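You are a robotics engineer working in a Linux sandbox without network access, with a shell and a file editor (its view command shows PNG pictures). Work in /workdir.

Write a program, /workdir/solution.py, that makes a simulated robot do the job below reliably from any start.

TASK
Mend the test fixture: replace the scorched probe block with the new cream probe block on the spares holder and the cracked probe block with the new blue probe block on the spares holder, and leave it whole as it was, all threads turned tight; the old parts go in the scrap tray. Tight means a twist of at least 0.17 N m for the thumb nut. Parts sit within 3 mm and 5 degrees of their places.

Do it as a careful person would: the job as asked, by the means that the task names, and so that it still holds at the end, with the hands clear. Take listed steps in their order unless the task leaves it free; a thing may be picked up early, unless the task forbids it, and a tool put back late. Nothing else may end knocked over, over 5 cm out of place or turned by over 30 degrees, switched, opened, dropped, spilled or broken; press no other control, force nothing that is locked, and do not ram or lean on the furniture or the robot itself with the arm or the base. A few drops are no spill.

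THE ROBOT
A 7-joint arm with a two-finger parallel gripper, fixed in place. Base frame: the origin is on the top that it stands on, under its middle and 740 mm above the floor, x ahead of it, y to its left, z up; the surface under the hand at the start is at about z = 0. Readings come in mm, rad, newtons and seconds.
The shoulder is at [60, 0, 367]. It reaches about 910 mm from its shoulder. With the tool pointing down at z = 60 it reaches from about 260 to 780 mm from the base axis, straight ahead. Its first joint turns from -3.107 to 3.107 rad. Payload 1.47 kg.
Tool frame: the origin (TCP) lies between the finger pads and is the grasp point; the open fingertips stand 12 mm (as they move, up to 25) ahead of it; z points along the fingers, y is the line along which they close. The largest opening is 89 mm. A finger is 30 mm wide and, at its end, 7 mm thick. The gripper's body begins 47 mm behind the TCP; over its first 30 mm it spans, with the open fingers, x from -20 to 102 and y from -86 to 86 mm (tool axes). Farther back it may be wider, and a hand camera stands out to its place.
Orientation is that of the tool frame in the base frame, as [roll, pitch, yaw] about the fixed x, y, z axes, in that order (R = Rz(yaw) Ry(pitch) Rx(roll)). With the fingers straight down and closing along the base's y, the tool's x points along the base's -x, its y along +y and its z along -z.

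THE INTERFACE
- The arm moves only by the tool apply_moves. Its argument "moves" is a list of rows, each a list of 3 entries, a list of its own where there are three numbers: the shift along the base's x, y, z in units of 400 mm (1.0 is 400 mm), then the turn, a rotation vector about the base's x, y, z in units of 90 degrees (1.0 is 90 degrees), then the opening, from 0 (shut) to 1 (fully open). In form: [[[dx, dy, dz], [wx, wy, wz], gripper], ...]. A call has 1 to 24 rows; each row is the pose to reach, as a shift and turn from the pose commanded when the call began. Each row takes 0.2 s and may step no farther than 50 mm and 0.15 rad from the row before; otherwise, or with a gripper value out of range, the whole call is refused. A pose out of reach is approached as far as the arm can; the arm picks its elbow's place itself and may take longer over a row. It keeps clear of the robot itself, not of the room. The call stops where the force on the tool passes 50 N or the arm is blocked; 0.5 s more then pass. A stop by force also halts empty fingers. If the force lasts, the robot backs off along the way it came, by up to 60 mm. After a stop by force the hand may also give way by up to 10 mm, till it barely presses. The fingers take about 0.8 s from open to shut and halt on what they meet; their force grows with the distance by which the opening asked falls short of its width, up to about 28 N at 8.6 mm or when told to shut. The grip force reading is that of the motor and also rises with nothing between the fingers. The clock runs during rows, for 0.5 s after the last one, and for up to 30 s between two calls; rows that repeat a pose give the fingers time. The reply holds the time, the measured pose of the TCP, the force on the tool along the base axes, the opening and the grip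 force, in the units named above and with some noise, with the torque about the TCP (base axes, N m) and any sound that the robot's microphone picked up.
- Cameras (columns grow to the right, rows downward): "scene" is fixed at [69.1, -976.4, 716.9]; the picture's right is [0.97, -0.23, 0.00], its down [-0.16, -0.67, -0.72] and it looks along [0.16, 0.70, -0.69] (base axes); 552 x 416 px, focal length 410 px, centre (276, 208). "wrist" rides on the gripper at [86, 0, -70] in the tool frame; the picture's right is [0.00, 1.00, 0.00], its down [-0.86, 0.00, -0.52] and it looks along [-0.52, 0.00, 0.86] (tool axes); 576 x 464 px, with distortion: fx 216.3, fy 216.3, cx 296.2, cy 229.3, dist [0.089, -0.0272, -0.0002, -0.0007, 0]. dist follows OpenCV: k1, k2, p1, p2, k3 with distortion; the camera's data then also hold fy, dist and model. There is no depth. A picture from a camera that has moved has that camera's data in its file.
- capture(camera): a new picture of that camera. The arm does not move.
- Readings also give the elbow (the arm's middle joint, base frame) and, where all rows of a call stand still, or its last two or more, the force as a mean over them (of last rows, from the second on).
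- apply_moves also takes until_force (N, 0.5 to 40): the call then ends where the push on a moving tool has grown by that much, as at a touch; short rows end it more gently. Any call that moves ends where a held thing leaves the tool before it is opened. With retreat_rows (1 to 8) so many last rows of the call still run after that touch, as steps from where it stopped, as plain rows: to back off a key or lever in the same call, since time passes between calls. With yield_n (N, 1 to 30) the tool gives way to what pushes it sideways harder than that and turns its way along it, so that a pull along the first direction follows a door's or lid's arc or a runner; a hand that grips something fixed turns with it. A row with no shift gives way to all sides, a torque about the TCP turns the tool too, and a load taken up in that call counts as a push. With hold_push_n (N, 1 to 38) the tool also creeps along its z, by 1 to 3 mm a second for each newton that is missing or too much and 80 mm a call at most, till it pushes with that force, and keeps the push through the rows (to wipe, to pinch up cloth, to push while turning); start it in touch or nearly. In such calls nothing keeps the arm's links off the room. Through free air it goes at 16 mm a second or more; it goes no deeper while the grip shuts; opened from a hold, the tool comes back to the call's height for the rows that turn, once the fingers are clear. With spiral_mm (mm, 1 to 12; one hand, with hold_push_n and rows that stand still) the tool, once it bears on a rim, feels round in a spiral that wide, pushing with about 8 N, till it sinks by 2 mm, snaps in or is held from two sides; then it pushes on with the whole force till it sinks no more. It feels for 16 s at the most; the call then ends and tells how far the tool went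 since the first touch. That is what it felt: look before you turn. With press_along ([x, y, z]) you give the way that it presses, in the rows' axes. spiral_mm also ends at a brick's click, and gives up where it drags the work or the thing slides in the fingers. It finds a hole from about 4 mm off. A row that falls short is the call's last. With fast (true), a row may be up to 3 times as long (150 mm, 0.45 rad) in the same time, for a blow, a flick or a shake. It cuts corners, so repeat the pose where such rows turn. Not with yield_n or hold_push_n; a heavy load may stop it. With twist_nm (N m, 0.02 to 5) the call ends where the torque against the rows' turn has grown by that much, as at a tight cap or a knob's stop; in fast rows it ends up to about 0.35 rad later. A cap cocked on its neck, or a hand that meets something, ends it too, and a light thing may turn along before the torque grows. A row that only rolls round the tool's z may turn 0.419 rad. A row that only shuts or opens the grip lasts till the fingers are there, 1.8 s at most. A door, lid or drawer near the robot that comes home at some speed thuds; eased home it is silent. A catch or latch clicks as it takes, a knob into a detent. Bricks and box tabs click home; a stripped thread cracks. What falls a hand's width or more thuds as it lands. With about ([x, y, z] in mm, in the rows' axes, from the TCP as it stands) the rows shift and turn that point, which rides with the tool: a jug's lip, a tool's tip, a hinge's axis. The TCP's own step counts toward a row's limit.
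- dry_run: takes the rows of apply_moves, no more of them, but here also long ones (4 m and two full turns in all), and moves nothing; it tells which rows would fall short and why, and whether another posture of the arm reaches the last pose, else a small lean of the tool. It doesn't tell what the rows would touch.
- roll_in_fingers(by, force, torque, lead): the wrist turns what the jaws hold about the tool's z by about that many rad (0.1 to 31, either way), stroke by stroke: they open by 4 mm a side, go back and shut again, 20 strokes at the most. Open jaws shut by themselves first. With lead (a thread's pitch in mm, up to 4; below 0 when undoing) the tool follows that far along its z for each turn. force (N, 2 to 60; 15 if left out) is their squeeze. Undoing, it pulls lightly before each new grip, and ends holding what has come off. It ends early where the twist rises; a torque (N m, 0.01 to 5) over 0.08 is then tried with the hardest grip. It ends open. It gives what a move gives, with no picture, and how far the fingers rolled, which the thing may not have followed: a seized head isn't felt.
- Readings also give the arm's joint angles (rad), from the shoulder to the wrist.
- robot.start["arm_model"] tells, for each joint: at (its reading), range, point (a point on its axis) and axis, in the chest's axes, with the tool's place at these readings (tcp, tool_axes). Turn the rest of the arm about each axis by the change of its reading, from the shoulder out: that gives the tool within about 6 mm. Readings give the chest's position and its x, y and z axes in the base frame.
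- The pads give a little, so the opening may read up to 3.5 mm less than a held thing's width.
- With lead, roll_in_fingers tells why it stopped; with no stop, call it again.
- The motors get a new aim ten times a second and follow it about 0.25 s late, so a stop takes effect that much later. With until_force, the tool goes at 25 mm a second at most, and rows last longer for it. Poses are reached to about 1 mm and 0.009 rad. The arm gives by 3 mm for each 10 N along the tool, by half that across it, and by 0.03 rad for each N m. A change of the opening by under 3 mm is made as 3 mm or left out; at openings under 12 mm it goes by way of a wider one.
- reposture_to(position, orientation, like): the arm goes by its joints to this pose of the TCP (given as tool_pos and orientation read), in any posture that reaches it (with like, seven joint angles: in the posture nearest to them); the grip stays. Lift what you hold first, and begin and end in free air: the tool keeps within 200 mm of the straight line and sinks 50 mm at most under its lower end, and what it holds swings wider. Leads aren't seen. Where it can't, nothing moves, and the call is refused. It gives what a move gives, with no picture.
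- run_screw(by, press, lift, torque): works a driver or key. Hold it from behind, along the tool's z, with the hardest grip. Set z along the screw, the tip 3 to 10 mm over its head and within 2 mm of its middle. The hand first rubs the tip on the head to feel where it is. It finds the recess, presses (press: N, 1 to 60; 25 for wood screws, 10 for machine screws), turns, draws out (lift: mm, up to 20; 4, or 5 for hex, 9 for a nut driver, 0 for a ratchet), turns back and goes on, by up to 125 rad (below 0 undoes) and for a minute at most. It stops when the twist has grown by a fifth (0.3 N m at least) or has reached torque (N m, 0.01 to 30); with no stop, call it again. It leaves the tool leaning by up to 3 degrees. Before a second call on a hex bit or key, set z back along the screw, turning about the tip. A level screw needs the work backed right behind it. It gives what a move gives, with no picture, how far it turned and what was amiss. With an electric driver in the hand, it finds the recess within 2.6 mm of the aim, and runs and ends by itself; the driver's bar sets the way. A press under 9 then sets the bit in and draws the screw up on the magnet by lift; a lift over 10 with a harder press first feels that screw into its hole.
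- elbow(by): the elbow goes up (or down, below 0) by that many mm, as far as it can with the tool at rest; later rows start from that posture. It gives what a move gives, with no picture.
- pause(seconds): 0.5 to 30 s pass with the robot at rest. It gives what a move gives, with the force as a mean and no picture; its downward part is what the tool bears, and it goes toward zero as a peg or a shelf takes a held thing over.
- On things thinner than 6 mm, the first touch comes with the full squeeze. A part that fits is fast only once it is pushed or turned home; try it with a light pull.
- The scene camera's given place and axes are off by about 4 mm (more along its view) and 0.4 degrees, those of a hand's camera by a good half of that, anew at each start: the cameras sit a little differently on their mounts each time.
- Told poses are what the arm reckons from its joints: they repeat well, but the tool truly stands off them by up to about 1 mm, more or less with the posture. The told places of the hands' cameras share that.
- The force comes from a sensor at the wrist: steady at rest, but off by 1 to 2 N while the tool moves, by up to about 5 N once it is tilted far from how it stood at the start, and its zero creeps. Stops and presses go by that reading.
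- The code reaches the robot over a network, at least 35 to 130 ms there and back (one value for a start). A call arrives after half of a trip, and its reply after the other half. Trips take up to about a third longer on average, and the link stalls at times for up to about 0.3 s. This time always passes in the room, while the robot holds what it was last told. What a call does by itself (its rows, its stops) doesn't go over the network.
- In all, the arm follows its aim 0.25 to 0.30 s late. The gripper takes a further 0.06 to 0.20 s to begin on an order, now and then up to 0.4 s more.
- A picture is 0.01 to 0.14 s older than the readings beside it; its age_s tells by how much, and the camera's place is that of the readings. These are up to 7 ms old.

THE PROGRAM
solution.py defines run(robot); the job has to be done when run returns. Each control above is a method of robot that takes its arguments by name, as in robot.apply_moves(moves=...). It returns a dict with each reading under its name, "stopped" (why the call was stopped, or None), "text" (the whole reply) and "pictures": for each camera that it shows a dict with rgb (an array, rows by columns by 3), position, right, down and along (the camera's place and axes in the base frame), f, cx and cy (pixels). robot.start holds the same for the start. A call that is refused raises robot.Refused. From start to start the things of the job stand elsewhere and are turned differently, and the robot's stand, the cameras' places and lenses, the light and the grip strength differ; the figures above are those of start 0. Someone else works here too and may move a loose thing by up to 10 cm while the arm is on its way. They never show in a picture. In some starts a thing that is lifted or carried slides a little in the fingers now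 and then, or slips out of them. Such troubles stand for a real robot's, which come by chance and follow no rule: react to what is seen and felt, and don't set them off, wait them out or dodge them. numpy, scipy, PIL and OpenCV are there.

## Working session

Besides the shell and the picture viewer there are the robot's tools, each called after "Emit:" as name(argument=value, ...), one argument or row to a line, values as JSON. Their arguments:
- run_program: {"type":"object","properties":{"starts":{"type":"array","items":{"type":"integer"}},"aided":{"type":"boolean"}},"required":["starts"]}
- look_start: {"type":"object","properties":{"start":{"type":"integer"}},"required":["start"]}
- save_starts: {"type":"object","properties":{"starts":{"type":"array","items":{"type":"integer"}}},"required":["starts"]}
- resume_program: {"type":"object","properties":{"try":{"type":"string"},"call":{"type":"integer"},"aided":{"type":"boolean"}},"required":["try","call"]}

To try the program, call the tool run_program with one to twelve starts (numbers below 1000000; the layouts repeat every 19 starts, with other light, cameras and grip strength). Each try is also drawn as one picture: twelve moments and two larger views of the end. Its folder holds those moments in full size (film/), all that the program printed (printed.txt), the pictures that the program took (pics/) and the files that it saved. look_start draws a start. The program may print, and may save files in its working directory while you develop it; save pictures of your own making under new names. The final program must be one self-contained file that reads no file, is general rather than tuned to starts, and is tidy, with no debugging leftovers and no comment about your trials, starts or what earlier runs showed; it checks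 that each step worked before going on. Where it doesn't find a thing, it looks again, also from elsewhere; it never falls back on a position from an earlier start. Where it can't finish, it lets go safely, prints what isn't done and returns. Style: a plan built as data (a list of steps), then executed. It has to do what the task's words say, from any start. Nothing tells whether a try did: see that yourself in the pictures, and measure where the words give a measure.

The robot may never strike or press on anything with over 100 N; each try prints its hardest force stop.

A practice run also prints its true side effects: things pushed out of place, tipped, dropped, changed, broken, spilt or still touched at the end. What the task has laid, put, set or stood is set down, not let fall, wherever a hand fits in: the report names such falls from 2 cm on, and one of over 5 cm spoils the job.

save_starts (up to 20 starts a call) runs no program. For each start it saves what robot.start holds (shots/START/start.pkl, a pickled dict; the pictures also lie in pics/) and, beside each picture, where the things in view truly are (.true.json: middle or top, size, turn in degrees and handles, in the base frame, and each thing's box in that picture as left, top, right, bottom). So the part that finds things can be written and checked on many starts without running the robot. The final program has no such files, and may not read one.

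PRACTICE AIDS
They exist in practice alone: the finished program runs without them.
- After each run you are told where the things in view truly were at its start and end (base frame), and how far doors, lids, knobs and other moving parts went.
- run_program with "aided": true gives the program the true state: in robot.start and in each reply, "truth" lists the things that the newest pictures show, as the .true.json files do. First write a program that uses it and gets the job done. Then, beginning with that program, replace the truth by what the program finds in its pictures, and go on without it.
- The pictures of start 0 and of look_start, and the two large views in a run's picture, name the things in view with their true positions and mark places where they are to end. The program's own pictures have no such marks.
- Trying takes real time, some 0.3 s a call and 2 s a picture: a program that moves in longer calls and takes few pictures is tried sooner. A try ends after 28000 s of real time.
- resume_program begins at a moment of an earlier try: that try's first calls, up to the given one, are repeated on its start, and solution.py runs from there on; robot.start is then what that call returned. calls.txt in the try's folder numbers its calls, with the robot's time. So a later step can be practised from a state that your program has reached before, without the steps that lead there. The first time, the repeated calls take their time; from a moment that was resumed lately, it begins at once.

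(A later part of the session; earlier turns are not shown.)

View /workdir/pics/a.png

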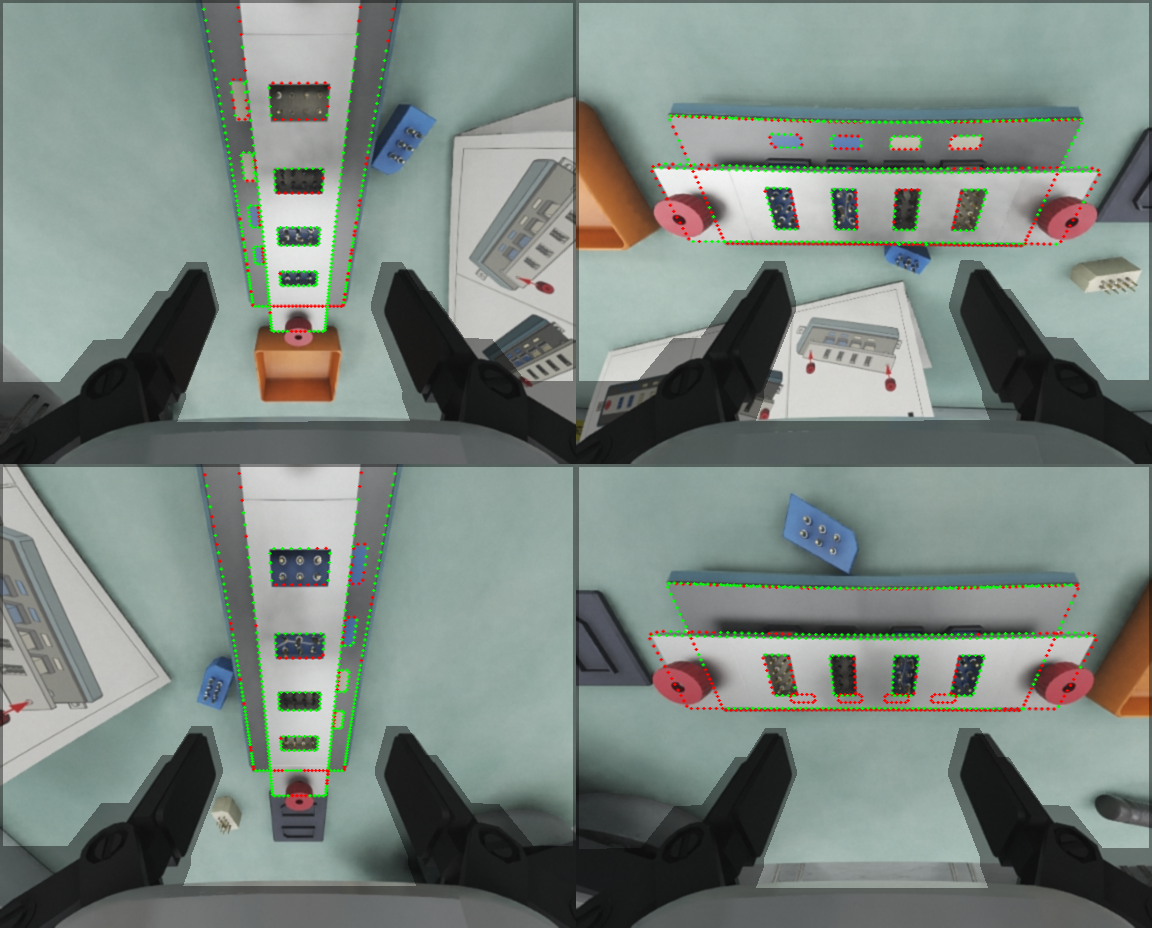

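```bash
cd /workdir && ls && cat src/a_geometry.py src/b_parts.py
```

```text
dev
pics
runs
shots
solution.py
src
start0
tab.py
"""Mend the test fixture: swap its two damaged probe blocks for the new ones.

Lengths are in mm, angles in rad, and poses are 4x4 matrices in the base frame.
The fixture's frame lies on the table under its middle, with x along the row of
pockets toward the blue end and y away from the colour tabs.
"""
import itertools

import cv2
import numpy as np
from scipy.spatial.transform import Rotation

UP = np.array([0.0, 0.0, 1.0])


class Trouble(Exception):
    """Something did not work; the step may be tried again from a fresh look."""


# ------------------------------------------------------------------ geometry

def pose(position=(0, 0, 0), turn=(0, 0, 0)):
    """A pose from a position and a rotation vector or matrix."""
    T = np.eye(4)
    turn = np.asarray(turn, float)
    T[:3, :3] = turn if turn.ndim == 2 else cv2.Rodrigues(turn)[0]
    T[:3, 3] = position
    return T


def flat(x, y, z=0.0, yaw=0.0):
    return pose((x, y, z), (0, 0, yaw))


def inv(T):
    return pose(-T[:3, :3].T @ T[:3, 3], T[:3, :3].T)


def carry(T, points):
    return np.asarray(points, float) @ T[:3, :3].T + T[:3, 3]


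def shifted(T, by):
    return pose(by) @ T


def turned(T, turn, about=None):
    """T turned by a base-frame rotation vector about a point (its origin if none)."""
    about = T[:3, 3] if about is None else np.asarray(about, float)
    return pose(about, turn) @ pose(-about) @ T


def turn_between(A, B):
    return Rotation.from_matrix(B[:3, :3] @ A[:3, :3].T).as_rotvec()


def swing(a, b):
    """The smallest rotation vector that takes direction a to direction b."""
    axis = np.cross(a, b)
    return unit(axis) * np.arctan2(norm(axis), np.dot(a, b))


def norm(v):
    return float(np.linalg.norm(v))


def unit(v):
    return np.asarray(v, float) / max(norm(v), 1e-9)


def wrap(angle):
    return (angle + np.pi) % (2 * np.pi) - np.pi


def yaw_of(T):
    return np.arctan2(T[1, 0], T[0, 0])


def tilt_of(T):
    return np.arccos(np.clip(T[2, 2], -1, 1))


def gap(A, B):
    return norm(A[:3, 3] - B[:3, 3])


def hand_pose(position, heading, lean=(0, 0, 0)):
    """Fingers down, the camera looking along heading, then leant by a rotation vector."""
    return turned(flat(*position, heading) @ pose(turn=(0, np.pi, 0)), lean)


def rectangle(x0, x1, y0, y1):
    return [(x0, y0), (x1, y0), (x1, y1), (x0, y1)]


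def circle(radius, x=0.0, y=0.0, sides=20):
    angles = np.arange(sides) * 2 * np.pi / sides
    return np.c_[x + radius * np.cos(angles), y + radius * np.sin(angles)]


class Prism:
    """A convex upright prism; with no height, a marking on a surface that faces up."""

    def __init__(self, outline, bottom, top, place=np.eye(4)):
        outline = np.array(outline, float)
        n = len(outline)
        along = np.roll(outline, -1, 0) - outline
        sides = np.c_[along[:, 1], -along[:, 0], np.zeros(n)]
        sides /= np.linalg.norm(sides, axis=1)[:, None]
        low, high = np.arange(n), np.arange(n) + n
        self.solid = top > bottom
        self.corners = carry(place, np.r_[np.c_[outline, np.full(n, bottom)],
                                          np.c_[outline, np.full(n, top)]])
        self.normals = np.r_[sides, [UP, -UP]] @ place[:3, :3].T
        self.faces = [[i, (i + 1) % n, (i + 1) % n + n, i + n] for i in low] + [high, low]
        self.offsets = np.array([m @ self.corners[f[0]] for m, f in zip(self.normals, self.faces)])
        self.edges = [(i + n, (i + 1) % n + n, n, i if self.solid else n) for i in low]
        if self.solid:
            self.edges += [(i, (i + 1) % n, n + 1, i) for i in low]
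            self.edges += [(i, i + n, i, (i - 1) % n) for i in low]

    def distance(self, points):
        """A lower bound of the points' distances; below zero inside."""
        return (points @ self.normals.T - self.offsets).max(-1)

    def hides(self, points, eye, margin=-0.3):
        """Whether the prism, grown by the margin, stands between the points and the eye."""
        out = points @ self.normals.T - self.offsets - margin
        rate = (eye - points) @ self.normals.T
        t = -out / np.where(np.abs(rate) < 1e-9, 1e-9, rate)
        enter = np.where(rate < 0, t, 0).max(1)
        leave = np.where(rate >= 0, t, 1).min(1)
        return np.maximum(enter, 0) < np.minimum(leave, 1)

    def outline_points(self, spacing):
        """Points along the edges: place, direction, and the two faces that meet there."""
        rows = []
        for i, j, a, b in self.edges:
            step = self.corners[j] - self.corners[i]
            count = max(1, round(norm(step) / spacing))
            rows += [(*(self.corners[i] + step * (k + 0.5) / count), *unit(step), a, b)
                     for k in range(count)]
        rows = np.array(rows)
        return rows[:, :3], rows[:, 3:6], rows[:, 6:].astype(int)


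def box(x0, x1, y0, y1, z0, z1):
    return Prism(rectangle(min(x0, x1), max(x0, x1), min(y0, y1), max(y0, y1)), z0, z1)


def skin(prisms, spacing):
    """Points over the prisms' edges and faces, for clearance checks."""
    points = []
    for prism in prisms:
        points += [prism.corners, prism.outline_points(spacing)[0],
                   [prism.corners[face].mean(0) for face in prism.faces]]
    return np.concatenate(points)


def clearance(points, obstacles):
    """The least distance from the points to obstacles given as (pose, prism)."""
    return min(prism.distance(carry(inv(T), points)).min() for T, prism in obstacles)


# ----------------------------------------------------------------- the parts

class Shape:
    """Prisms that move as one, with points along their edges to fit pictures by."""

    def __init__(self, prisms, spacing):
        self.solids = [prism for prism in prisms if prism.solid]
        parts = [prism.outline_points(spacing) for prism in prisms]
        self.points = np.concatenate([part[0] for part in parts])
        self.directions = np.concatenate([part[1] for part in parts])
        self.sides = np.concatenate([prism.normals[part[2]] for prism, part in zip(prisms, parts)])
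        cosine = (self.sides[:, 0] * self.sides[:, 1]).sum(1)
        self.rounded = (cosine > 0.9) & (cosine < 0.999)
        self.corners = np.concatenate([prism.corners for prism in self.solids])

    def at(self, T):
        return [(T, prism) for prism in self.solids]

    def lowest(self, T):
        return carry(T, self.corners)[:, 2].min()


def marking(x, y, half_x, half_y, z):
    return box(x - half_x, x + half_x, y - half_y, y + half_y, z, z)


POCKETS = (-60, -20, 20, 60)
STUDS = (-112, 112)
DECK_TOP, RIM_TOP, PLATE_BOTTOM, PLATE_TOP, STUD_TOP = 34, 42, 56, 64, 75.5
TAB_Y = -36

DECK = Shape([box(-128, 128, -48, 48, 30, DECK_TOP)]
             + [marking(x, TAB_Y, 10, 4, DECK_TOP) for x in POCKETS], 4)
PLATE = Shape([box(-126, 126, -25, 25, -4, 4)] + [marking(x, 0, 7.5, 14.5, 4) for x in POCKETS], 4)
NUT = Shape([Prism(circle(12), -5, 5), Prism(circle(7), -10, -5)], 4)
BLOCKS = {
    "cream": Shape([Prism([(-11, -22), (11, -22), (11, 16), (5, 22), (-11, 22)], -11, 11)], 2.5),
    "blue": Shape([Prism([(-11, -22), (11, -22), (11, 22), (-5, 22), (-11, 16)], -11, 11)], 2.5)}
```

```bash
cd /workdir && cat src/c_arm.py src/d_vision.py
```

```text
# ------------------------------------------------------------------- the arm

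FULL_OPENING = 88.8
SHOULDER = np.array([60.0, 0.0])
STAND = [(np.eye(4), prism) for prism in (
    box(-150, 140, -140, 212, 0, 102),
    Prism(circle(68, *SHOULDER, sides=12), 100, 430),
    Prism(circle(40, -120, 168, sides=8), 100, 900))]
HAND_BODY = [box(-22, 22, -86, 86, -100, -47), box(-40, 40, -55, 55, -150, -62),
             box(58, 104, -25, 25, -105, -47), box(30, 80, -15, 15, -165, -100),
             box(-72, -35, -28, 28, -165, -95), box(-50, 50, -50, 50, -300, -150)]
HAND_BODY_SKIN = skin(HAND_BODY, 25)


def tip_depth(opening):
    """How far the fingertips stand ahead of the TCP."""
    return float(np.interp(opening, (0, 12, 24, 32, 44, 50, 58, 70, 89),
                           (24.6, 25.4, 25.3, 24.9, 23.7, 23.1, 21.6, 18.9, 12.3)))


def fingers(opening):
    tip, half = tip_depth(opening), opening / 2
    steps = ((15, 6.5, 18, 0), (15, 11, 40, 18), (18, 17, 52, 40), (18, 36, 72, 52))
    return [box(-x, x, side * half, side * (half + thick), tip - back, tip - front)
            for x, thick, back, front in steps for side in (-1, 1)]


def hand_skin(opening):
    return np.r_[skin(fingers(opening), 8), HAND_BODY_SKIN]


def bearing_of(position):
    return np.arctan2(position[1] - SHOULDER[1], position[0] - SHOULDER[0])


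def split_hand_pose(T):
    """Heading and lean, as hand_pose takes them."""
    lean = swing(-UP, T[:3, 2])
    upright = turned(T, -lean)
    return np.arctan2(-upright[1, 0], -upright[0, 0]), lean


class Arm:
    """Moves the tool through absolute poses and keeps the latest readings."""

    def __init__(self, robot):
        self.robot = robot
        self.reading = robot.start
        self.opening = min(FULL_OPENING, self.width)
        model, chest = robot.start["arm_model"], np.array(robot.start["chest position"])
        self.rest, self.limits = np.array(model["at"]), np.array(model["range"])
        self.axes = np.array([unit(axis) for axis in model["axis"]])
        self.pivots = np.array(model["point"]) + chest
        self.rest_pose = pose(np.array(model["tcp"]) + chest, np.array(model["tool_axes"]).T)
        self.resync()

    @property
    def tool(self):
        turn = Rotation.from_euler("xyz", self.reading["orientation"]).as_matrix()
        return pose(self.reading["tool_pos"], turn)

    @property
    def width(self):
        return self.reading["gripper_width"]

    def resync(self):
        """Take the measured pose as the commanded one; later readings refine it."""
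        self.aim, self.trust = self.tool, 1

    def joints_for(self, T):
        """Joint angles for a pose with the elbow up, or None if it is out of reach."""
        bearing = bearing_of(T[:3, 3])
        q = np.array([bearing, 0.3, 0, 2.1, 0, 0.8, wrap(bearing - split_hand_pose(T)[0] - np.pi)])
        free = [0, 1, 3, 4, 5, 6]
        for _ in range(30):
            link, axes, pivots = np.eye(4), [], []
            for axis, pivot, angle in zip(self.axes, self.pivots, q - self.rest):
                axes.append(link[:3, :3] @ axis)
                pivots.append(carry(link, pivot))
                link = link @ pose(pivot, axis * angle) @ pose(-pivot)
            tool = link @ self.rest_pose
            error = np.r_[T[:3, 3] - tool[:3, 3], 200 * turn_between(tool, T)]
            if np.abs(error).max() < 1:
                q[6] = wrap(q[6])
                return q if q[3] > 0.7 else None
            J = np.c_[np.cross(axes, tool[:3, 3] - np.array(pivots)), 200 * np.array(axes)][free].T
            step = np.linalg.solve(J.T @ J + 100 * np.eye(6), J.T @ error)
            q[free] += step / max(1, np.abs(step).max() / 0.4)
            q[:6] = np.clip(q[:6], self.limits[:6, 0] + 0.03, self.limits[:6, 1] - 0.03)
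        return None

    def reaches(self, T):
        q = self.joints_for(T)
        return q is not None and abs(q[6]) < 2.95

    def rows(self, poses):
        return [[((T[:3, 3] - self.aim[:3, 3]) / 400).tolist(),
                 (turn_between(self.aim, T) / (np.pi / 2)).tolist(),
                 float(self.opening / FULL_OPENING)] for T in poses]

    def follow(self, poses, **options):
        """Go through the poses; returns why the arm stopped short, or None."""
        for first in range(0, len(poses), 20):
            part = poses[first:first + 20]
            self.reading = self.robot.apply_moves(moves=self.rows(part), **options)
            if self.reading["stopped"] or gap(self.tool, part[-1]) > 8 or "hold_push_n" in options:
                self.resync()
                return self.reading["stopped"] or "it ended elsewhere"
            self.aim = part[-1]
        self.trust += 1
        self.aim = turned(shifted(self.aim, (self.tool - self.aim)[:3, 3] / self.trust),
                          turn_between(self.aim, self.tool) / self.trust)
        return None

    def line_to(self, goal, step):
        shift, turn = goal[:3, 3] - self.aim[:3, 3], turn_between(self.aim, goal)
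        count = int(max(norm(shift) / step, norm(turn) / 0.12)) + 1
        return [shifted(turned(self.aim, turn * k / count), shift * k / count)
                for k in range(1, count + 1)]

    def go(self, poses):
        """A move through free air that has to arrive."""
        stop = self.follow(poses + poses[-1:])
        if stop:
            raise Trouble(f"a move did not arrive: {stop}")

    def move(self, goal, step=20):
        self.go(self.line_to(goal, step))

    def feel(self, goal, force, step=4):
        """Go straight toward the goal until something is touched; True if it was."""
        stop = self.follow(self.line_to(goal, step) + [goal], until_force=force)
        if stop and "left the tool" in stop:
            raise Trouble("the part left the fingers")
        return stop is not None

    def set_opening(self, opening):
        self.opening = min(opening, FULL_OPENING)
        self.follow([self.aim] * 3)

    def call(self, control, **arguments):
        """Use one of the robot's own routines."""
        self.reading = getattr(self.robot, control)(**arguments)
        self.resync()
        return self.reading

    def sweep(self, start, goal, roll):
        """Poses from start to goal that swing round the shoulder, and the wrist's roll there."""
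        def coordinates(T):
            heading, lean = split_hand_pose(T)
            radius = norm(T[:2, 3] - SHOULDER)
            return np.array([radius, bearing_of(T[:3, 3]), T[2, 3], heading, *lean])

        joints = self.joints_for(goal)
        if joints is None:
            return None, roll
        a = coordinates(start)
        change = coordinates(goal) - a
        unwound = change[1] - (joints[6] - roll)
        change[3] = unwound + wrap(change[3] - unwound)
        length = norm([change[0], change[1] * (a[0] + max(change[0], 0)), change[2]])
        count = int(max(length / 35, (abs(change[3]) + norm(change[4:])) / 0.13)) + 1
        poses = []
        for k in range(1, count + 1):
            radius, bearing, z, heading, *lean = a + change * k / count
            xy = SHOULDER + radius * np.array([np.cos(bearing), np.sin(bearing)])
            poses.append(hand_pose((*xy, z), heading, lean))
        return poses, joints[6]

    def path_through(self, stops):
        """The poses of a tour from the present pose, or None if it leaves the reach."""
        poses, roll = [self.aim], self.reading["joint angles"][6]
        for stop in stops:
            leg, roll = self.sweep(poses[-1], stop, roll)
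            if leg is None:
                return None
            poses += leg
        return poses[1:]

    def raise_elbow(self):
        if abs(self.reading["joint angles"][2]) > 0.45:
            self.call("elbow", by=200)


# -------------------------------------------------------------------- vision

class View:
    """One picture, with the camera's pose corrected by what is known of its mount."""

    def __init__(self, picture, mount=np.eye(4), hand=()):
        self.rgb = cv2.GaussianBlur(picture["rgb"].astype(np.float32), (0, 0), 0.6)
        axes = np.array([picture["right"], picture["down"], picture["along"]], float).T
        self.told = pose(picture["position"], Rotation.from_matrix(axes).as_matrix())
        self.camera = self.told @ mount
        self.focal = np.array([picture["f"], picture.get("fy", picture["f"])])
        self.centre = np.array([picture["cx"], picture["cy"]])
        self.dist = np.array(picture.get("dist", np.zeros(5)), float)
        self.open = np.ones(self.rgb.shape[:2], np.float32)
        for T, prism in hand:
            self.paint(self.open, carry(T, prism.corners), 0)
        self.open = cv2.erode(self.open, np.ones((7, 7)), borderValue=0)

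    @property
    def eye(self):
        return self.camera[:3, 3]

    def project(self, points):
        local = carry(inv(self.camera), points)
        xy = local[..., :2] / np.maximum(local[..., 2:], 1e-3)
        x, y = xy[..., 0], xy[..., 1]
        k1, k2, p1, p2, k3 = self.dist
        r = np.minimum(x * x + y * y, 3.0)
        radial = 1 + r * (k1 + r * (k2 + r * k3))
        bent = np.stack([x * radial + 2 * p1 * x * y + p2 * (r + 2 * x * x),
                         y * radial + 2 * p2 * x * y + p1 * (r + 2 * y * y)], -1)
        return np.clip(bent * self.focal + self.centre, -3000, 3000)

    def ray(self, pixel):
        xy = cv2.undistortPoints(((np.array(pixel, float) - self.centre) / self.focal)[None, None],
                                 np.eye(3), self.dist)[0, 0]
        return self.camera[:3, :3] @ unit([*xy, 1])

    def point_at(self, pixel, height):
        ray = self.ray(pixel)
        return self.eye + ray * (height - self.eye[2]) / min(ray[2], -0.05)

    def paint(self, image, corners, value):
        hull = cv2.convexHull(np.round(self.project(corners) * 16).astype(np.int32))
        cv2.fillConvexPoly(image, hull, value, shift=4)

    @staticmethod
    def read(image, pixels):
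        """The image at fractional pixels, given as an array of any shape by 2."""
        flat_pixels = np.asarray(pixels, np.float32).reshape(-1, 2)
        grid = np.pad(flat_pixels, ((0, -len(flat_pixels) % 256 or 256), (0, 0))).reshape(-1, 256, 2)
        values = cv2.remap(image, grid, None, cv2.INTER_LINEAR)
        values = values.reshape(-1, *image.shape[2:])[:len(flat_pixels)]
        return values.reshape(np.shape(pixels)[:-1] + image.shape[2:])

    def match(self, shape, T, reach, field=None, hiders=()):
        """Find the shape's edges near where T puts them; with a field, its silhouette in that.

        Gives for each edge point its place, how it moves across the edge (px per mm),
        how far off the picture's edge is (px), and how clear that edge is (0 to 1).
        """
        eye = carry(inv(T), self.eye)
        facing = np.einsum("nkj,nj->nk", shape.sides, eye - shape.points) > 0
        outline = facing[:, 0] != facing[:, 1]
        keep = outline if field is not None else np.where(shape.rounded, outline, facing.any(1))
        if len(shape.solids) > 1:
            for prism in shape.solids:
                keep = keep & ~prism.hides(shape.points, eye)
        points = carry(T, shape.points)
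        for place, prism in hiders:
            back = inv(place)
            keep = keep & ~prism.hides(carry(back, points), carry(back, self.eye), 0.7)
        pixels = self.project(points)
        keep = keep & (self.read(self.open, pixels) > 0.99)
        points, pixels = points[keep], pixels[keep]
        rates = (self.project(points[:, None] + 0.1 * np.eye(3)) - pixels[:, None]) / 0.1
        tangent = np.einsum("nj,njk->nk", shape.directions[keep] @ T[:3, :3].T, rates)
        across = tangent[:, ::-1] * (1, -1) / np.linalg.norm(tangent + 1e-9, axis=1)[:, None]
        slope = np.einsum("njk,nk->nj", rates, across)
        outward = np.where((shape.sides[keep].sum(1) @ T[:3, :3].T * slope).sum(1) < 0, -1, 1)
        across, slope = across * outward[:, None], slope * outward[:, None]

        steps = np.arange(-reach - 1, reach + 1.01, 0.5)
        line = pixels[:, None] + across[:, None] * steps[:, None]
        if field is None:
            colours = self.read(self.rgb, line)
            strength = np.linalg.norm(colours[:, 2:] - colours[:, :-2], axis=2) / 12
        else:
            values = self.read(field, line)
            strength = (values[:, :-2] - values[:, 2:]) / 0.15
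        left, middle, right = strength[:, :-2], strength[:, 1:-1], strength[:, 2:]
        peaks = (middle >= left) & (middle > right) & (self.read(self.open, line[:, 2:-2]) > 0)
        merit = np.sqrt(np.maximum(middle, 0)) * peaks * np.exp(-(steps[2:-2] / reach) ** 2)
        rows, best = np.arange(len(points)), merit.argmax(1)
        a, b, c = left[rows, best], middle[rows, best], right[rows, best]
        offset = steps[2:-2][best] + 0.25 * (a - c) / np.minimum(a - 2 * b + c, -1e-6)
        clear = np.clip((b - 0.25) / 0.75, 0, 1) * (merit[rows, best] > 0)
        return points, slope, np.where(clear > 0, offset, 0), clear


FREE = np.array([30, 30, 30, 0.5, 0.5, 0.5])
LYING = np.array([30, 30, 1e-3, 1e-5, 1e-5, 0.5])


def edge_weights(offset, clear, reach):
    return clear / (1 + (offset / max(0.4, reach / 4)) ** 2) ** 2


def fit(shape, T, views, reaches, freedom=FREE, colour=None, hiders=()):
    """Refine a pose by the edges (or the silhouette in a colour) in several views.

    Freedom says how far T may be off along and about its own axes.
    Returns the pose and the share of the edges that agree with it.
    """
    moved = np.zeros(6)
    for reach in reaches:
        found = [view.match(shape, T, reach, colour and view.field(colour), hiders) for view in views]
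        points, slope, offset, clear = map(np.concatenate, zip(*found))
        if len(points) < 8:
            return T, 0.0
        local, slope = carry(inv(T), points), slope @ T[:3, :3]
        J, step = np.c_[slope, np.cross(local, slope)], np.zeros(6)
        for _ in range(3):
            weights = edge_weights(offset - J @ step, clear, reach)
            step = np.linalg.solve(J.T * weights @ J + np.diag(freedom ** -2.0),
                                   J.T * weights @ offset - moved / freedom ** 2)
        T, moved = T @ pose(step[:3], step[3:]), moved + step
    return T, float(np.mean(clear * np.exp(-(offset - J @ step) ** 2 / 1.5)))


def calibrate(parts, F, views, mount):
    """Fit the fixture's pose and the wrist camera's mount together.

    Parts are (shape, pose in the fixture). Returns both and the share of agreeing edges.
    """
    freedom = np.r_[LYING, 2.5, 2.5, 2.5, 0.006, 0.006, 0.006]
    for reach in (8, 6, 4, 3, 2, 2, 1.5, 1.5):
        found = []
        for view, (shape, place) in itertools.product(views, parts):
            hiders = [solid for other, at in parts if other is not shape for solid in other.at(F @ at)]
            points, slope, offset, clear = view.match(shape, F @ place, reach, hiders=hiders)
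            columns = []
            for frame, sign in ((F, 1), (view.camera, -1)):
                local, along = carry(inv(frame), points), sign * slope @ frame[:3, :3]
                columns += [along, np.cross(local, along)]
            found.append((np.hstack(columns), offset, clear))
        J, offset, clear = map(np.concatenate, zip(*found))
        moved = np.r_[np.zeros(6), mount[:3, 3], turn_between(np.eye(4), mount)]
        step = np.zeros(12)
        for _ in range(3):
            weights = edge_weights(offset - J @ step, clear, reach)
            step = np.linalg.solve(J.T * weights @ J + np.diag(freedom ** -2.0),
                                   J.T * weights @ offset - moved / freedom ** 2)
        F, mount = F @ pose(step[:3], step[3:6]), mount @ pose(step[6:9], step[9:])
        for view in views:
            view.camera = view.told @ mount
    return F, mount, float(np.mean(clear * np.exp(-(offset - J @ step) ** 2 / 1.5)))
```

```bash
cd /workdir && cat dev/base.py dev/t3.py dev/collect.py dev/mos.py; cat tab.py; ls runs dev
```

```text
import glob,pickle,sys,time,json
for _f in sorted(glob.glob('/workdir/src/*.py')): exec(compile(open(_f).read(),_f,'exec'))
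np.set_printoptions(suppress=True,linewidth=170,precision=2)
DS=sorted(glob.glob('/workdir/runs/01[12]_start*'))
def L(d,n): return pickle.load(open(f'{d}/{n}.pkl','rb'))
def V(r,mount=np.eye(4)):
    if 'dist' not in r['pic']: return View(r['pic'])
    return View(r['pic'],mount,[(r['tool'],p) for p in fingers(r['width'])+HAND_VIEW])
HAND_VIEW=[box(-30,30,-45,45,-60,-52)]
def truthF(d):
    for n in ('fix1','fix0','over0'):
        for t in L(d,n)['truth']:
            if t['name']=='guide plate': return flat(*t['centre'][:2],0,np.radians(t['yaw']))
def draw(view,items,scale=2,reach=2,crop=None,hiders=()):
    im=cv2.resize((view.rgb*(0.6+0.4*view.open[...,None]))[...,::-1].clip(0,255).astype(np.uint8),None,fx=scale,fy=scale,interpolation=cv2.INTER_CUBIC)
    for sh,T in items:
        P,s,o,c=view.match(sh,T,reach,hiders=hiders)
        for uv,oo,cc in zip(view.project(P),o,c):
            cv2.circle(im,tuple(np.round(((uv+0.5)*scale-0.5)*16).astype(int)),16,(0,255,0) if cc>0.3 and abs(oo)<0.7 else (0,0,255),-1,cv2.LINE_AA,4)
    if crop is not None: im=im[crop[1]*scale:crop[3]*scale,crop[0]*scale:crop[2]*scale]
    return im
def grid(ims,cols,out):
    h=max(i.shape[0] for i in ims); w=max(i.shape[1] for i in ims); W=np.zeros((-(-len(ims)//cols)*h,cols*w,3),np.uint8)
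    for k,i in enumerate(ims): W[k//cols*h:k//cols*h+i.shape[0],k%cols*w:k%cols*w+i.shape[1]]=i
    cv2.imwrite(out,W)
exec(open('dev/base.py').read())
parts=[(DECK,np.eye(4)),(PLATE,flat(0,0,60))]
acc={}
for d in DS:
    vs=[V(L(d,f'fix{k}')) for k in range(4)]; F0=truthF(d); t=time.time()
    F,M,q=calibrate(parts,F0@flat(3,-2,0,0.01),vs,np.eye(4)); E=inv(F0)@F
    print(d[-10:],E[:2,3],round(np.degrees(yaw_of(E)),2),M[:3,3],1000*turn_between(np.eye(4),M),round(q,2),round(time.time()-t,2), np.array([(inv(F)@fit(PLATE,F@flat(0,0,60),[v],(2,2,1.5),LYING)[0])[:2,3] for v in vs]).ravel())
    for v in vs:
        for nm,(sh,pl) in zip(('deck','plate'),parts):
            P,s,o,c=v.match(sh,F@pl,2,hiders=PLATE.at(F@flat(0,0,60)) if nm=='deck' else ()); loc=carry(inv(F),P); sl=s@F[:3,:3]
            for p,g,oo,cc in zip(loc,sl,o,c):
                if cc<0.5: continue
                k=int(abs(g[1])>abs(g[0]))
                if abs(g[k])<0.5: continue
                acc.setdefault((nm,'xy'[k],round(p[k],1),round(p[2])),[]).append(oo/g[k])
for k in sorted(acc):
    if len(acc[k])>40: print(k,len(acc[k]),round(np.median(acc[k]),2),end=' | ')
grid([draw(v,[(s,F@p) for s,p in parts],1) for v in vs],2,'pics/a.png')
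import pickle
def save(robot,arm,name,cam='wrist'):
    r=robot.capture(camera=cam)
    pickle.dump(dict(pic=r['pictures'][cam],truth=r['truth'],tool=arm.tool,width=arm.width,joints=arm.reading['joint angles']),open(name+'.pkl','wb'))
    return r['truth']
def run(robot):
    arm=Arm(robot); truth={}
    def note(ts):
        for t in ts:
            if 'centre' in t: truth[t['name']+('L' if t['centre'][2]<30 and 'probe' in t['name'] else '')]=t
    note(robot.start['truth'])
    pl=truth['guide plate']; F=flat(*pl['centre'][:2],0,np.radians(pl['yaw']))
    def obstacles():
        o=STAND+[(F,box(-135,135,-55,55,0,80)),(np.eye(4),box(-2000,2000,-2000,2000,-10,45))]
        if 'leaflet' in truth:
            l=truth['leaflet']; o.append((flat(*l['centre'][:2],0,np.radians(l['yaw']))@pose(turn=np.array([[0,0,1],[1,0,0],[0,1,0.]])),Prism([(-100,0),(100,0),(100,268),(40,268)],-212,212)))
        return o
    H=hand_skin(88)
    def travel(goal):
        if not arm.reaches(goal) or clearance(carry(goal,H),obstacles())<12: return False
        up=lambda T,z: shifted(T,UP*max(0,z-T[2,3]))
        for z in (0,140,200,330):
            p=arm.path_through([up(arm.aim,z),up(goal,z),goal])
            if p and min(clearance(carry(T,H),obstacles()) for T in p)>5:
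                arm.go(p); arm.raise_elbow(); return True
        return False
    b=bearing_of(F[:3,3]); y=yaw_of(F)
    for k,dx in enumerate((0,-220)):
        c=carry(F,(dx,-40,300)); b=bearing_of(c); r=np.array([np.cos(b),np.sin(b),0])
        for off in (-40,0,40,80,120):
            if travel(hand_pose(c+off*r,b+np.pi)): note(save(robot,arm,f'over{k}')); break
    note(save(robot,arm,'scene1','scene'))
    for k in range(4):
        for d in (0,0.3,-0.3):
            h=y+k*np.pi/2+d
            if travel(hand_pose(carry(F,(0,0,125))+20*np.array([np.cos(h),np.sin(h),0]),h)): note(save(robot,arm,f'fix{k}')); break
    for n in ('cream','blue'):
        c=np.array(truth[n+' probe blockL']['centre']); b=bearing_of(c); k=0
        for h in b+np.pi+np.array([-2.1,-1,0,1,2.1]):
            done=False
            for lean in (0,0.3,0.55):
                for dist in (100,130):
                    T=hand_pose((0,0,0),h,lean*np.array([-np.sin(b),np.cos(b),0])); T=shifted(T,c-carry(T,(10,0,dist)))
                    if not done and travel(T): note(save(robot,arm,f'{n}{k}')); k+=1; done=True
        print(n,k)
import sys,pickle,numpy as np,cv2
def load(f):
    if f.endswith('.pkl'):
        d=pickle.load(open(f,'rb'))
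        d=list(d['pictures'].values())[0] if 'pictures' in d else d.get('pic',d)
        return d['rgb'][...,::-1]
    return cv2.imread(f)
out,cols,scale=sys.argv[1],int(sys.argv[2]),float(sys.argv[3])
ims=[]
for f in sys.argv[4:]:
    crop=None
    if ':' in f: f,c=f.split(':'); crop=list(map(int,c.split(',')))
    im=load(f)
    if crop: im=im[crop[1]:crop[3],crop[0]:crop[2]]
    ims.append(cv2.resize(im,None,fx=scale,fy=scale,interpolation=cv2.INTER_CUBIC if scale>=1 else cv2.INTER_AREA))
h=max(i.shape[0] for i in ims); w=max(i.shape[1] for i in ims); rows=-(-len(ims)//cols)
W=np.zeros((rows*h,cols*w,3),np.uint8)
for k,i in enumerate(ims): W[k//cols*h:k//cols*h+i.shape[0],k%cols*w:k%cols*w+i.shape[1]]=i
cv2.imwrite(out,W)
import json,pickle,sys
import numpy as np
for i in map(int,sys.argv[1:]):
    s=pickle.load(open(f'shots/{i}/start.pkl','rb'))
    t=json.load(open(f'shots/{i}/pics/000_scene.true.json'))
    print('==',i,s['tool_pos'],s['orientation'],s['joint angles'],'cam',s['pictures']['scene']['position'],s['pictures']['scene']['f'],s['pictures']['scene']['rgb'].shape,s['pictures']['wrist']['f'],s['pictures']['wrist']['rgb'].shape)
    for th in t['things']:
        print('   ',th['name'],th.get('centre',th.get('top')),th['size'],th['yaw'],th.get('tilt'),th.get('foot_top_z'))
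dev:
base.py
collect.py
e1.py
e2.py
e3.py
e4.py
e5.py
e6.py
e7.py
e8.py
kin.py
lib0.py
mos.py
t1.py
t2.py
t3.py
v0.py

runs:
002_start1
003_start0
004_start0
005_start0
006_start0
007_start0
008_start0
009_start0
010_start5
011_start1
011_start18
011_start2
011_start7
012_start10
012_start11
012_start15
012_start3
012_start4
012_start5
```

```bash
cd /workdir && python dev/mos.py pics/a.png 4 0.85 $(for i in 0 1 2 3 4 5 6 7 8 9 10 11; do echo shots/$i/pics/000_scene.png; done); python dev/mos.py pics/b.png 4 0.85 $(for i in 12 13 14 15 16 17 18; do echo shots/$i/pics/000_scene.png; done); python tab.py 0 1 2; cat shots/0/pics/000_scene.true.json | head -80
```

```text
== 0 [445.2, -131.0, 348.2] [-3.14, 0.0, 3.14] [-0.977, -0.272, 0.595, 2.211, 0.164, 1.162, 2.677] cam [  69.1 -976.4  716.9] 409.5 (416, 552, 3) 216.3 (464, 576, 3)
    cream probe block [260.0, -290.0, 51.0] [22.0, 44.0, 33.0] -90.0 0 [34.0, 67.0]
    cream probe block [142.0, -433.0, 17.0] [22.0, 44.0, 33.0] -29.0 0 [0.0, 33.0]
    blue probe block [280.0, 44.0, 17.0] [22.0, 44.0, 33.0] 102.0 0 [0.0, 33.0]
    blue probe block [260.0, -410.0, 51.0] [22.0, 44.0, 33.0] -90.0 0 [34.0, 67.0]
    guide plate [260.0, -350.0, 60.0] [252.0, 50.0, 8.0] -90.0 0 [56.0, 64.0]
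    thumb nut [260.0, -238.0, 72.0] [24.0, 24.0, 15.0] -90.0 0 [64.0, 79.0]
    thumb nut [260.0, -462.0, 72.0] [24.0, 24.0, 15.0] -90.0 0 [64.0, 79.0]
    scorched probe block [260.0, -330.0, 51.0] [22.0, 44.0, 33.0] -90.0 0 [34.0, 67.0]
    cracked probe block [260.0, -370.0, 51.0] [22.0, 44.0, 33.0] -90.0 0 [34.0, 67.0]
    scrap [260.0, -620.0, 4.0] [124.0, 104.0] -90.0 None None
    leaflet [464.0, -285.0, 133.0] [420.0, 193.0, 265.0] -76.0 0 [0.0, 265.0]
    spares holder [260.0, -85.0, 6.0] [120.0, 80.0, 12.0] -90.0 0 [0.0, 12.0]
== 1 [16.9, 398.0, 308.0] [-3.141, 0.0, -3.141] [1.599, -0.209, 0.075, 2.32, 0.017, 1.03, -1.477] cam [ 767.4 1052.6  665.6] 556.6 (416, 552, 3) 216.3 (464, 576, 3)
    cream probe block [190.0, 440.0, 51.0] [22.0, 44.0, 33.0] 90.0 0 [34.0, 67.0]
    cream probe block [140.0, 310.0, 19.0] [22.0, 44.0, 33.0] 86.0 24 [0.0, 39.0]
    blue probe block [293.0, 183.0, 17.0] [22.0, 44.0, 33.0] 172.0 0 [0.0, 33.0]
    blue probe block [190.0, 560.0, 51.0] [22.0, 44.0, 33.0] 90.0 0 [34.0, 67.0]
    guide plate [190.0, 500.0, 60.0] [252.0, 50.0, 8.0] 90.0 0 [56.0, 64.0]
    thumb nut [190.0, 388.0, 72.0] [24.0, 24.0, 15.0] 90.0 0 [64.0, 79.0]
    thumb nut [190.0, 612.0, 72.0] [24.0, 24.0, 15.0] 90.0 0 [64.0, 79.0]
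    scorched probe block [190.0, 480.0, 51.0] [22.0, 44.0, 33.0] 90.0 0 [34.0, 67.0]
    cracked probe block [190.0, 520.0, 51.0] [22.0, 44.0, 33.0] 90.0 0 [34.0, 67.0]
    scrap [190.0, 770.0, 4.0] [124.0, 104.0] 90.0 None None
    leaflet [-87.0, 514.0, 133.0] [420.0, 193.0, 265.0] 84.0 0 [0.0, 265.0]
    spares holder [155.0, 231.0, 6.0] [120.0, 80.0, 12.0] 103.0 0 [0.0, 12.0]
== 2 [282.2, -282.4, 277.7] [-3.141, 0.0, -3.141] [-0.986, -0.312, 0.079, 2.506, 0.03, 0.946, 2.213] cam [ 631.4 -847.2 1084.4] 571.5 (416, 552, 3) 216.3 (464, 576, 3)
    cream probe block [389.0, 50.0, 51.0] [22.0, 44.0, 33.0] -45.0 0 [34.0, 67.0]
    cream probe block [269.0, 156.0, 19.0] [22.0, 44.0, 33.0] 1.0 24 [0.0, 39.0]
    blue probe block [190.0, 34.0, 23.0] [22.0, 44.0, 33.0] -34.0 18 [0.0, 46.0]
    blue probe block [474.0, -35.0, 51.0] [22.0, 44.0, 33.0] -45.0 0 [34.0, 67.0]
    guide plate [431.0, 7.0, 60.0] [252.0, 50.0, 8.0] -45.0 0 [56.0, 64.0]
    thumb nut [352.0, 86.0, 72.0] [24.0, 24.0, 15.0] -45.0 0 [64.0, 79.0]
    thumb nut [511.0, -72.0, 72.0] [24.0, 24.0, 15.0] -45.0 0 [64.0, 79.0]
    scorched probe block [417.0, 21.0, 51.0] [22.0, 44.0, 33.0] -45.0 0 [34.0, 67.0]
    cracked probe block [445.0, -7.0, 51.0] [22.0, 44.0, 33.0] -45.0 0 [34.0, 67.0]
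    scrap [622.0, -184.0, 4.0] [124.0, 104.0] -45.0 None None
    torch [537.0, -424.0, 22.0] [167.0, 44.0, 44.0] -58.0 0 [0.0, 44.0]
    scrap tray [622.0, -184.0, 18.0] [130.0, 110.0, 35.0] -45.0 0 [0.0, 35.0]
{"time_s": 0.0, "things": [{"name": "cream probe block", "centre": [260.0, -290.0, 51.0], "size": [22.0, 44.0, 33.0], "yaw": -90.0, "tilt": 0, "foot_top_z": [34.0, 67.0], "box": [274, 197, 290, 210]}, {"name": "cream probe block", "centre": [142.0, -433.0, 17.0], "size": [22.0, 44.0, 33.0], "yaw": -29.0, "tilt": 0, "foot_top_z": [0.0, 33.0], "box": [239, 258, 255, 282]}, {"name": "blue probe block", "centre": [280.0, 44.0, 17.0], "size": [22.0, 44.0, 33.0], "yaw": 102.0, "tilt": 0, "foot_top_z": [0.0, 33.0], "box": [255, 132, 271, 145]}, {"name": "blue probe block", "centre": [260.0, -410.0, 51.0], "size": [22.0, 44.0, 33.0], "yaw": -90.0, "tilt": 0, "foot_top_z": [34.0, 67.0], "box": [287, 234, 305, 249]}, {"name": "guide plate", "centre": [260.0, -350.0, 60.0], "size": [252.0, 50.0, 8.0], "yaw": -90.0, "tilt": 0, "foot_top_z": [56.0, 64.0], "box": [268, 181, 319, 264]}, {"name": "thumb nut", "centre": [260.0, -238.0, 72.0], "size": [24.0, 24.0, 15.0], "yaw": -90.0, "tilt": 0, "foot_top_z": [64.0, 79.0], "box": [274, 178, 284, 187]}, {"name": "thumb nut", "centre": [260.0, -462.0, 72.0], "size": [24.0, 24.0, 15.0], "yaw": -90.0, "tilt": 0, "foot_top_z": [64.0, 79.0], "box": [299, 245, 312, 257]}, {"name": "scorched probe block", "centre": [260.0, -330.0, 51.0], "size": [22.0, 44.0, 33.0], "yaw": -90.0, "tilt": 0, "foot_top_z": [34.0, 67.0], "box": [278, 208, 295, 223]}, {"name": "cracked probe block", "centre": [260.0, -370.0, 51.0], "size": [22.0, 44.0, 33.0], "yaw": -90.0, "tilt": 0, "foot_top_z": [34.0, 67.0], "box": [282, 220, 300, 235]}, {"name": "scrap", "top":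 [260.0, -620.0, 4.0], "size": [124.0, 104.0], "yaw": -90.0}, {"name": "leaflet", "centre": [464.0, -285.0, 133.0], "size": [420.0, 193.0, 265.0], "yaw": -76.0, "tilt": 0, "foot_top_z": [0.0, 265.0], "box": [289, 68, 475, 277]}, {"name": "spares holder", "centre": [260.0, -85.0, 6.0], "size": [120.0, 80.0, 12.0], "yaw": -90.0, "tilt": 0, "foot_top_z": [0.0, 12.0], "box": [248, 152, 285, 183]}]}
```

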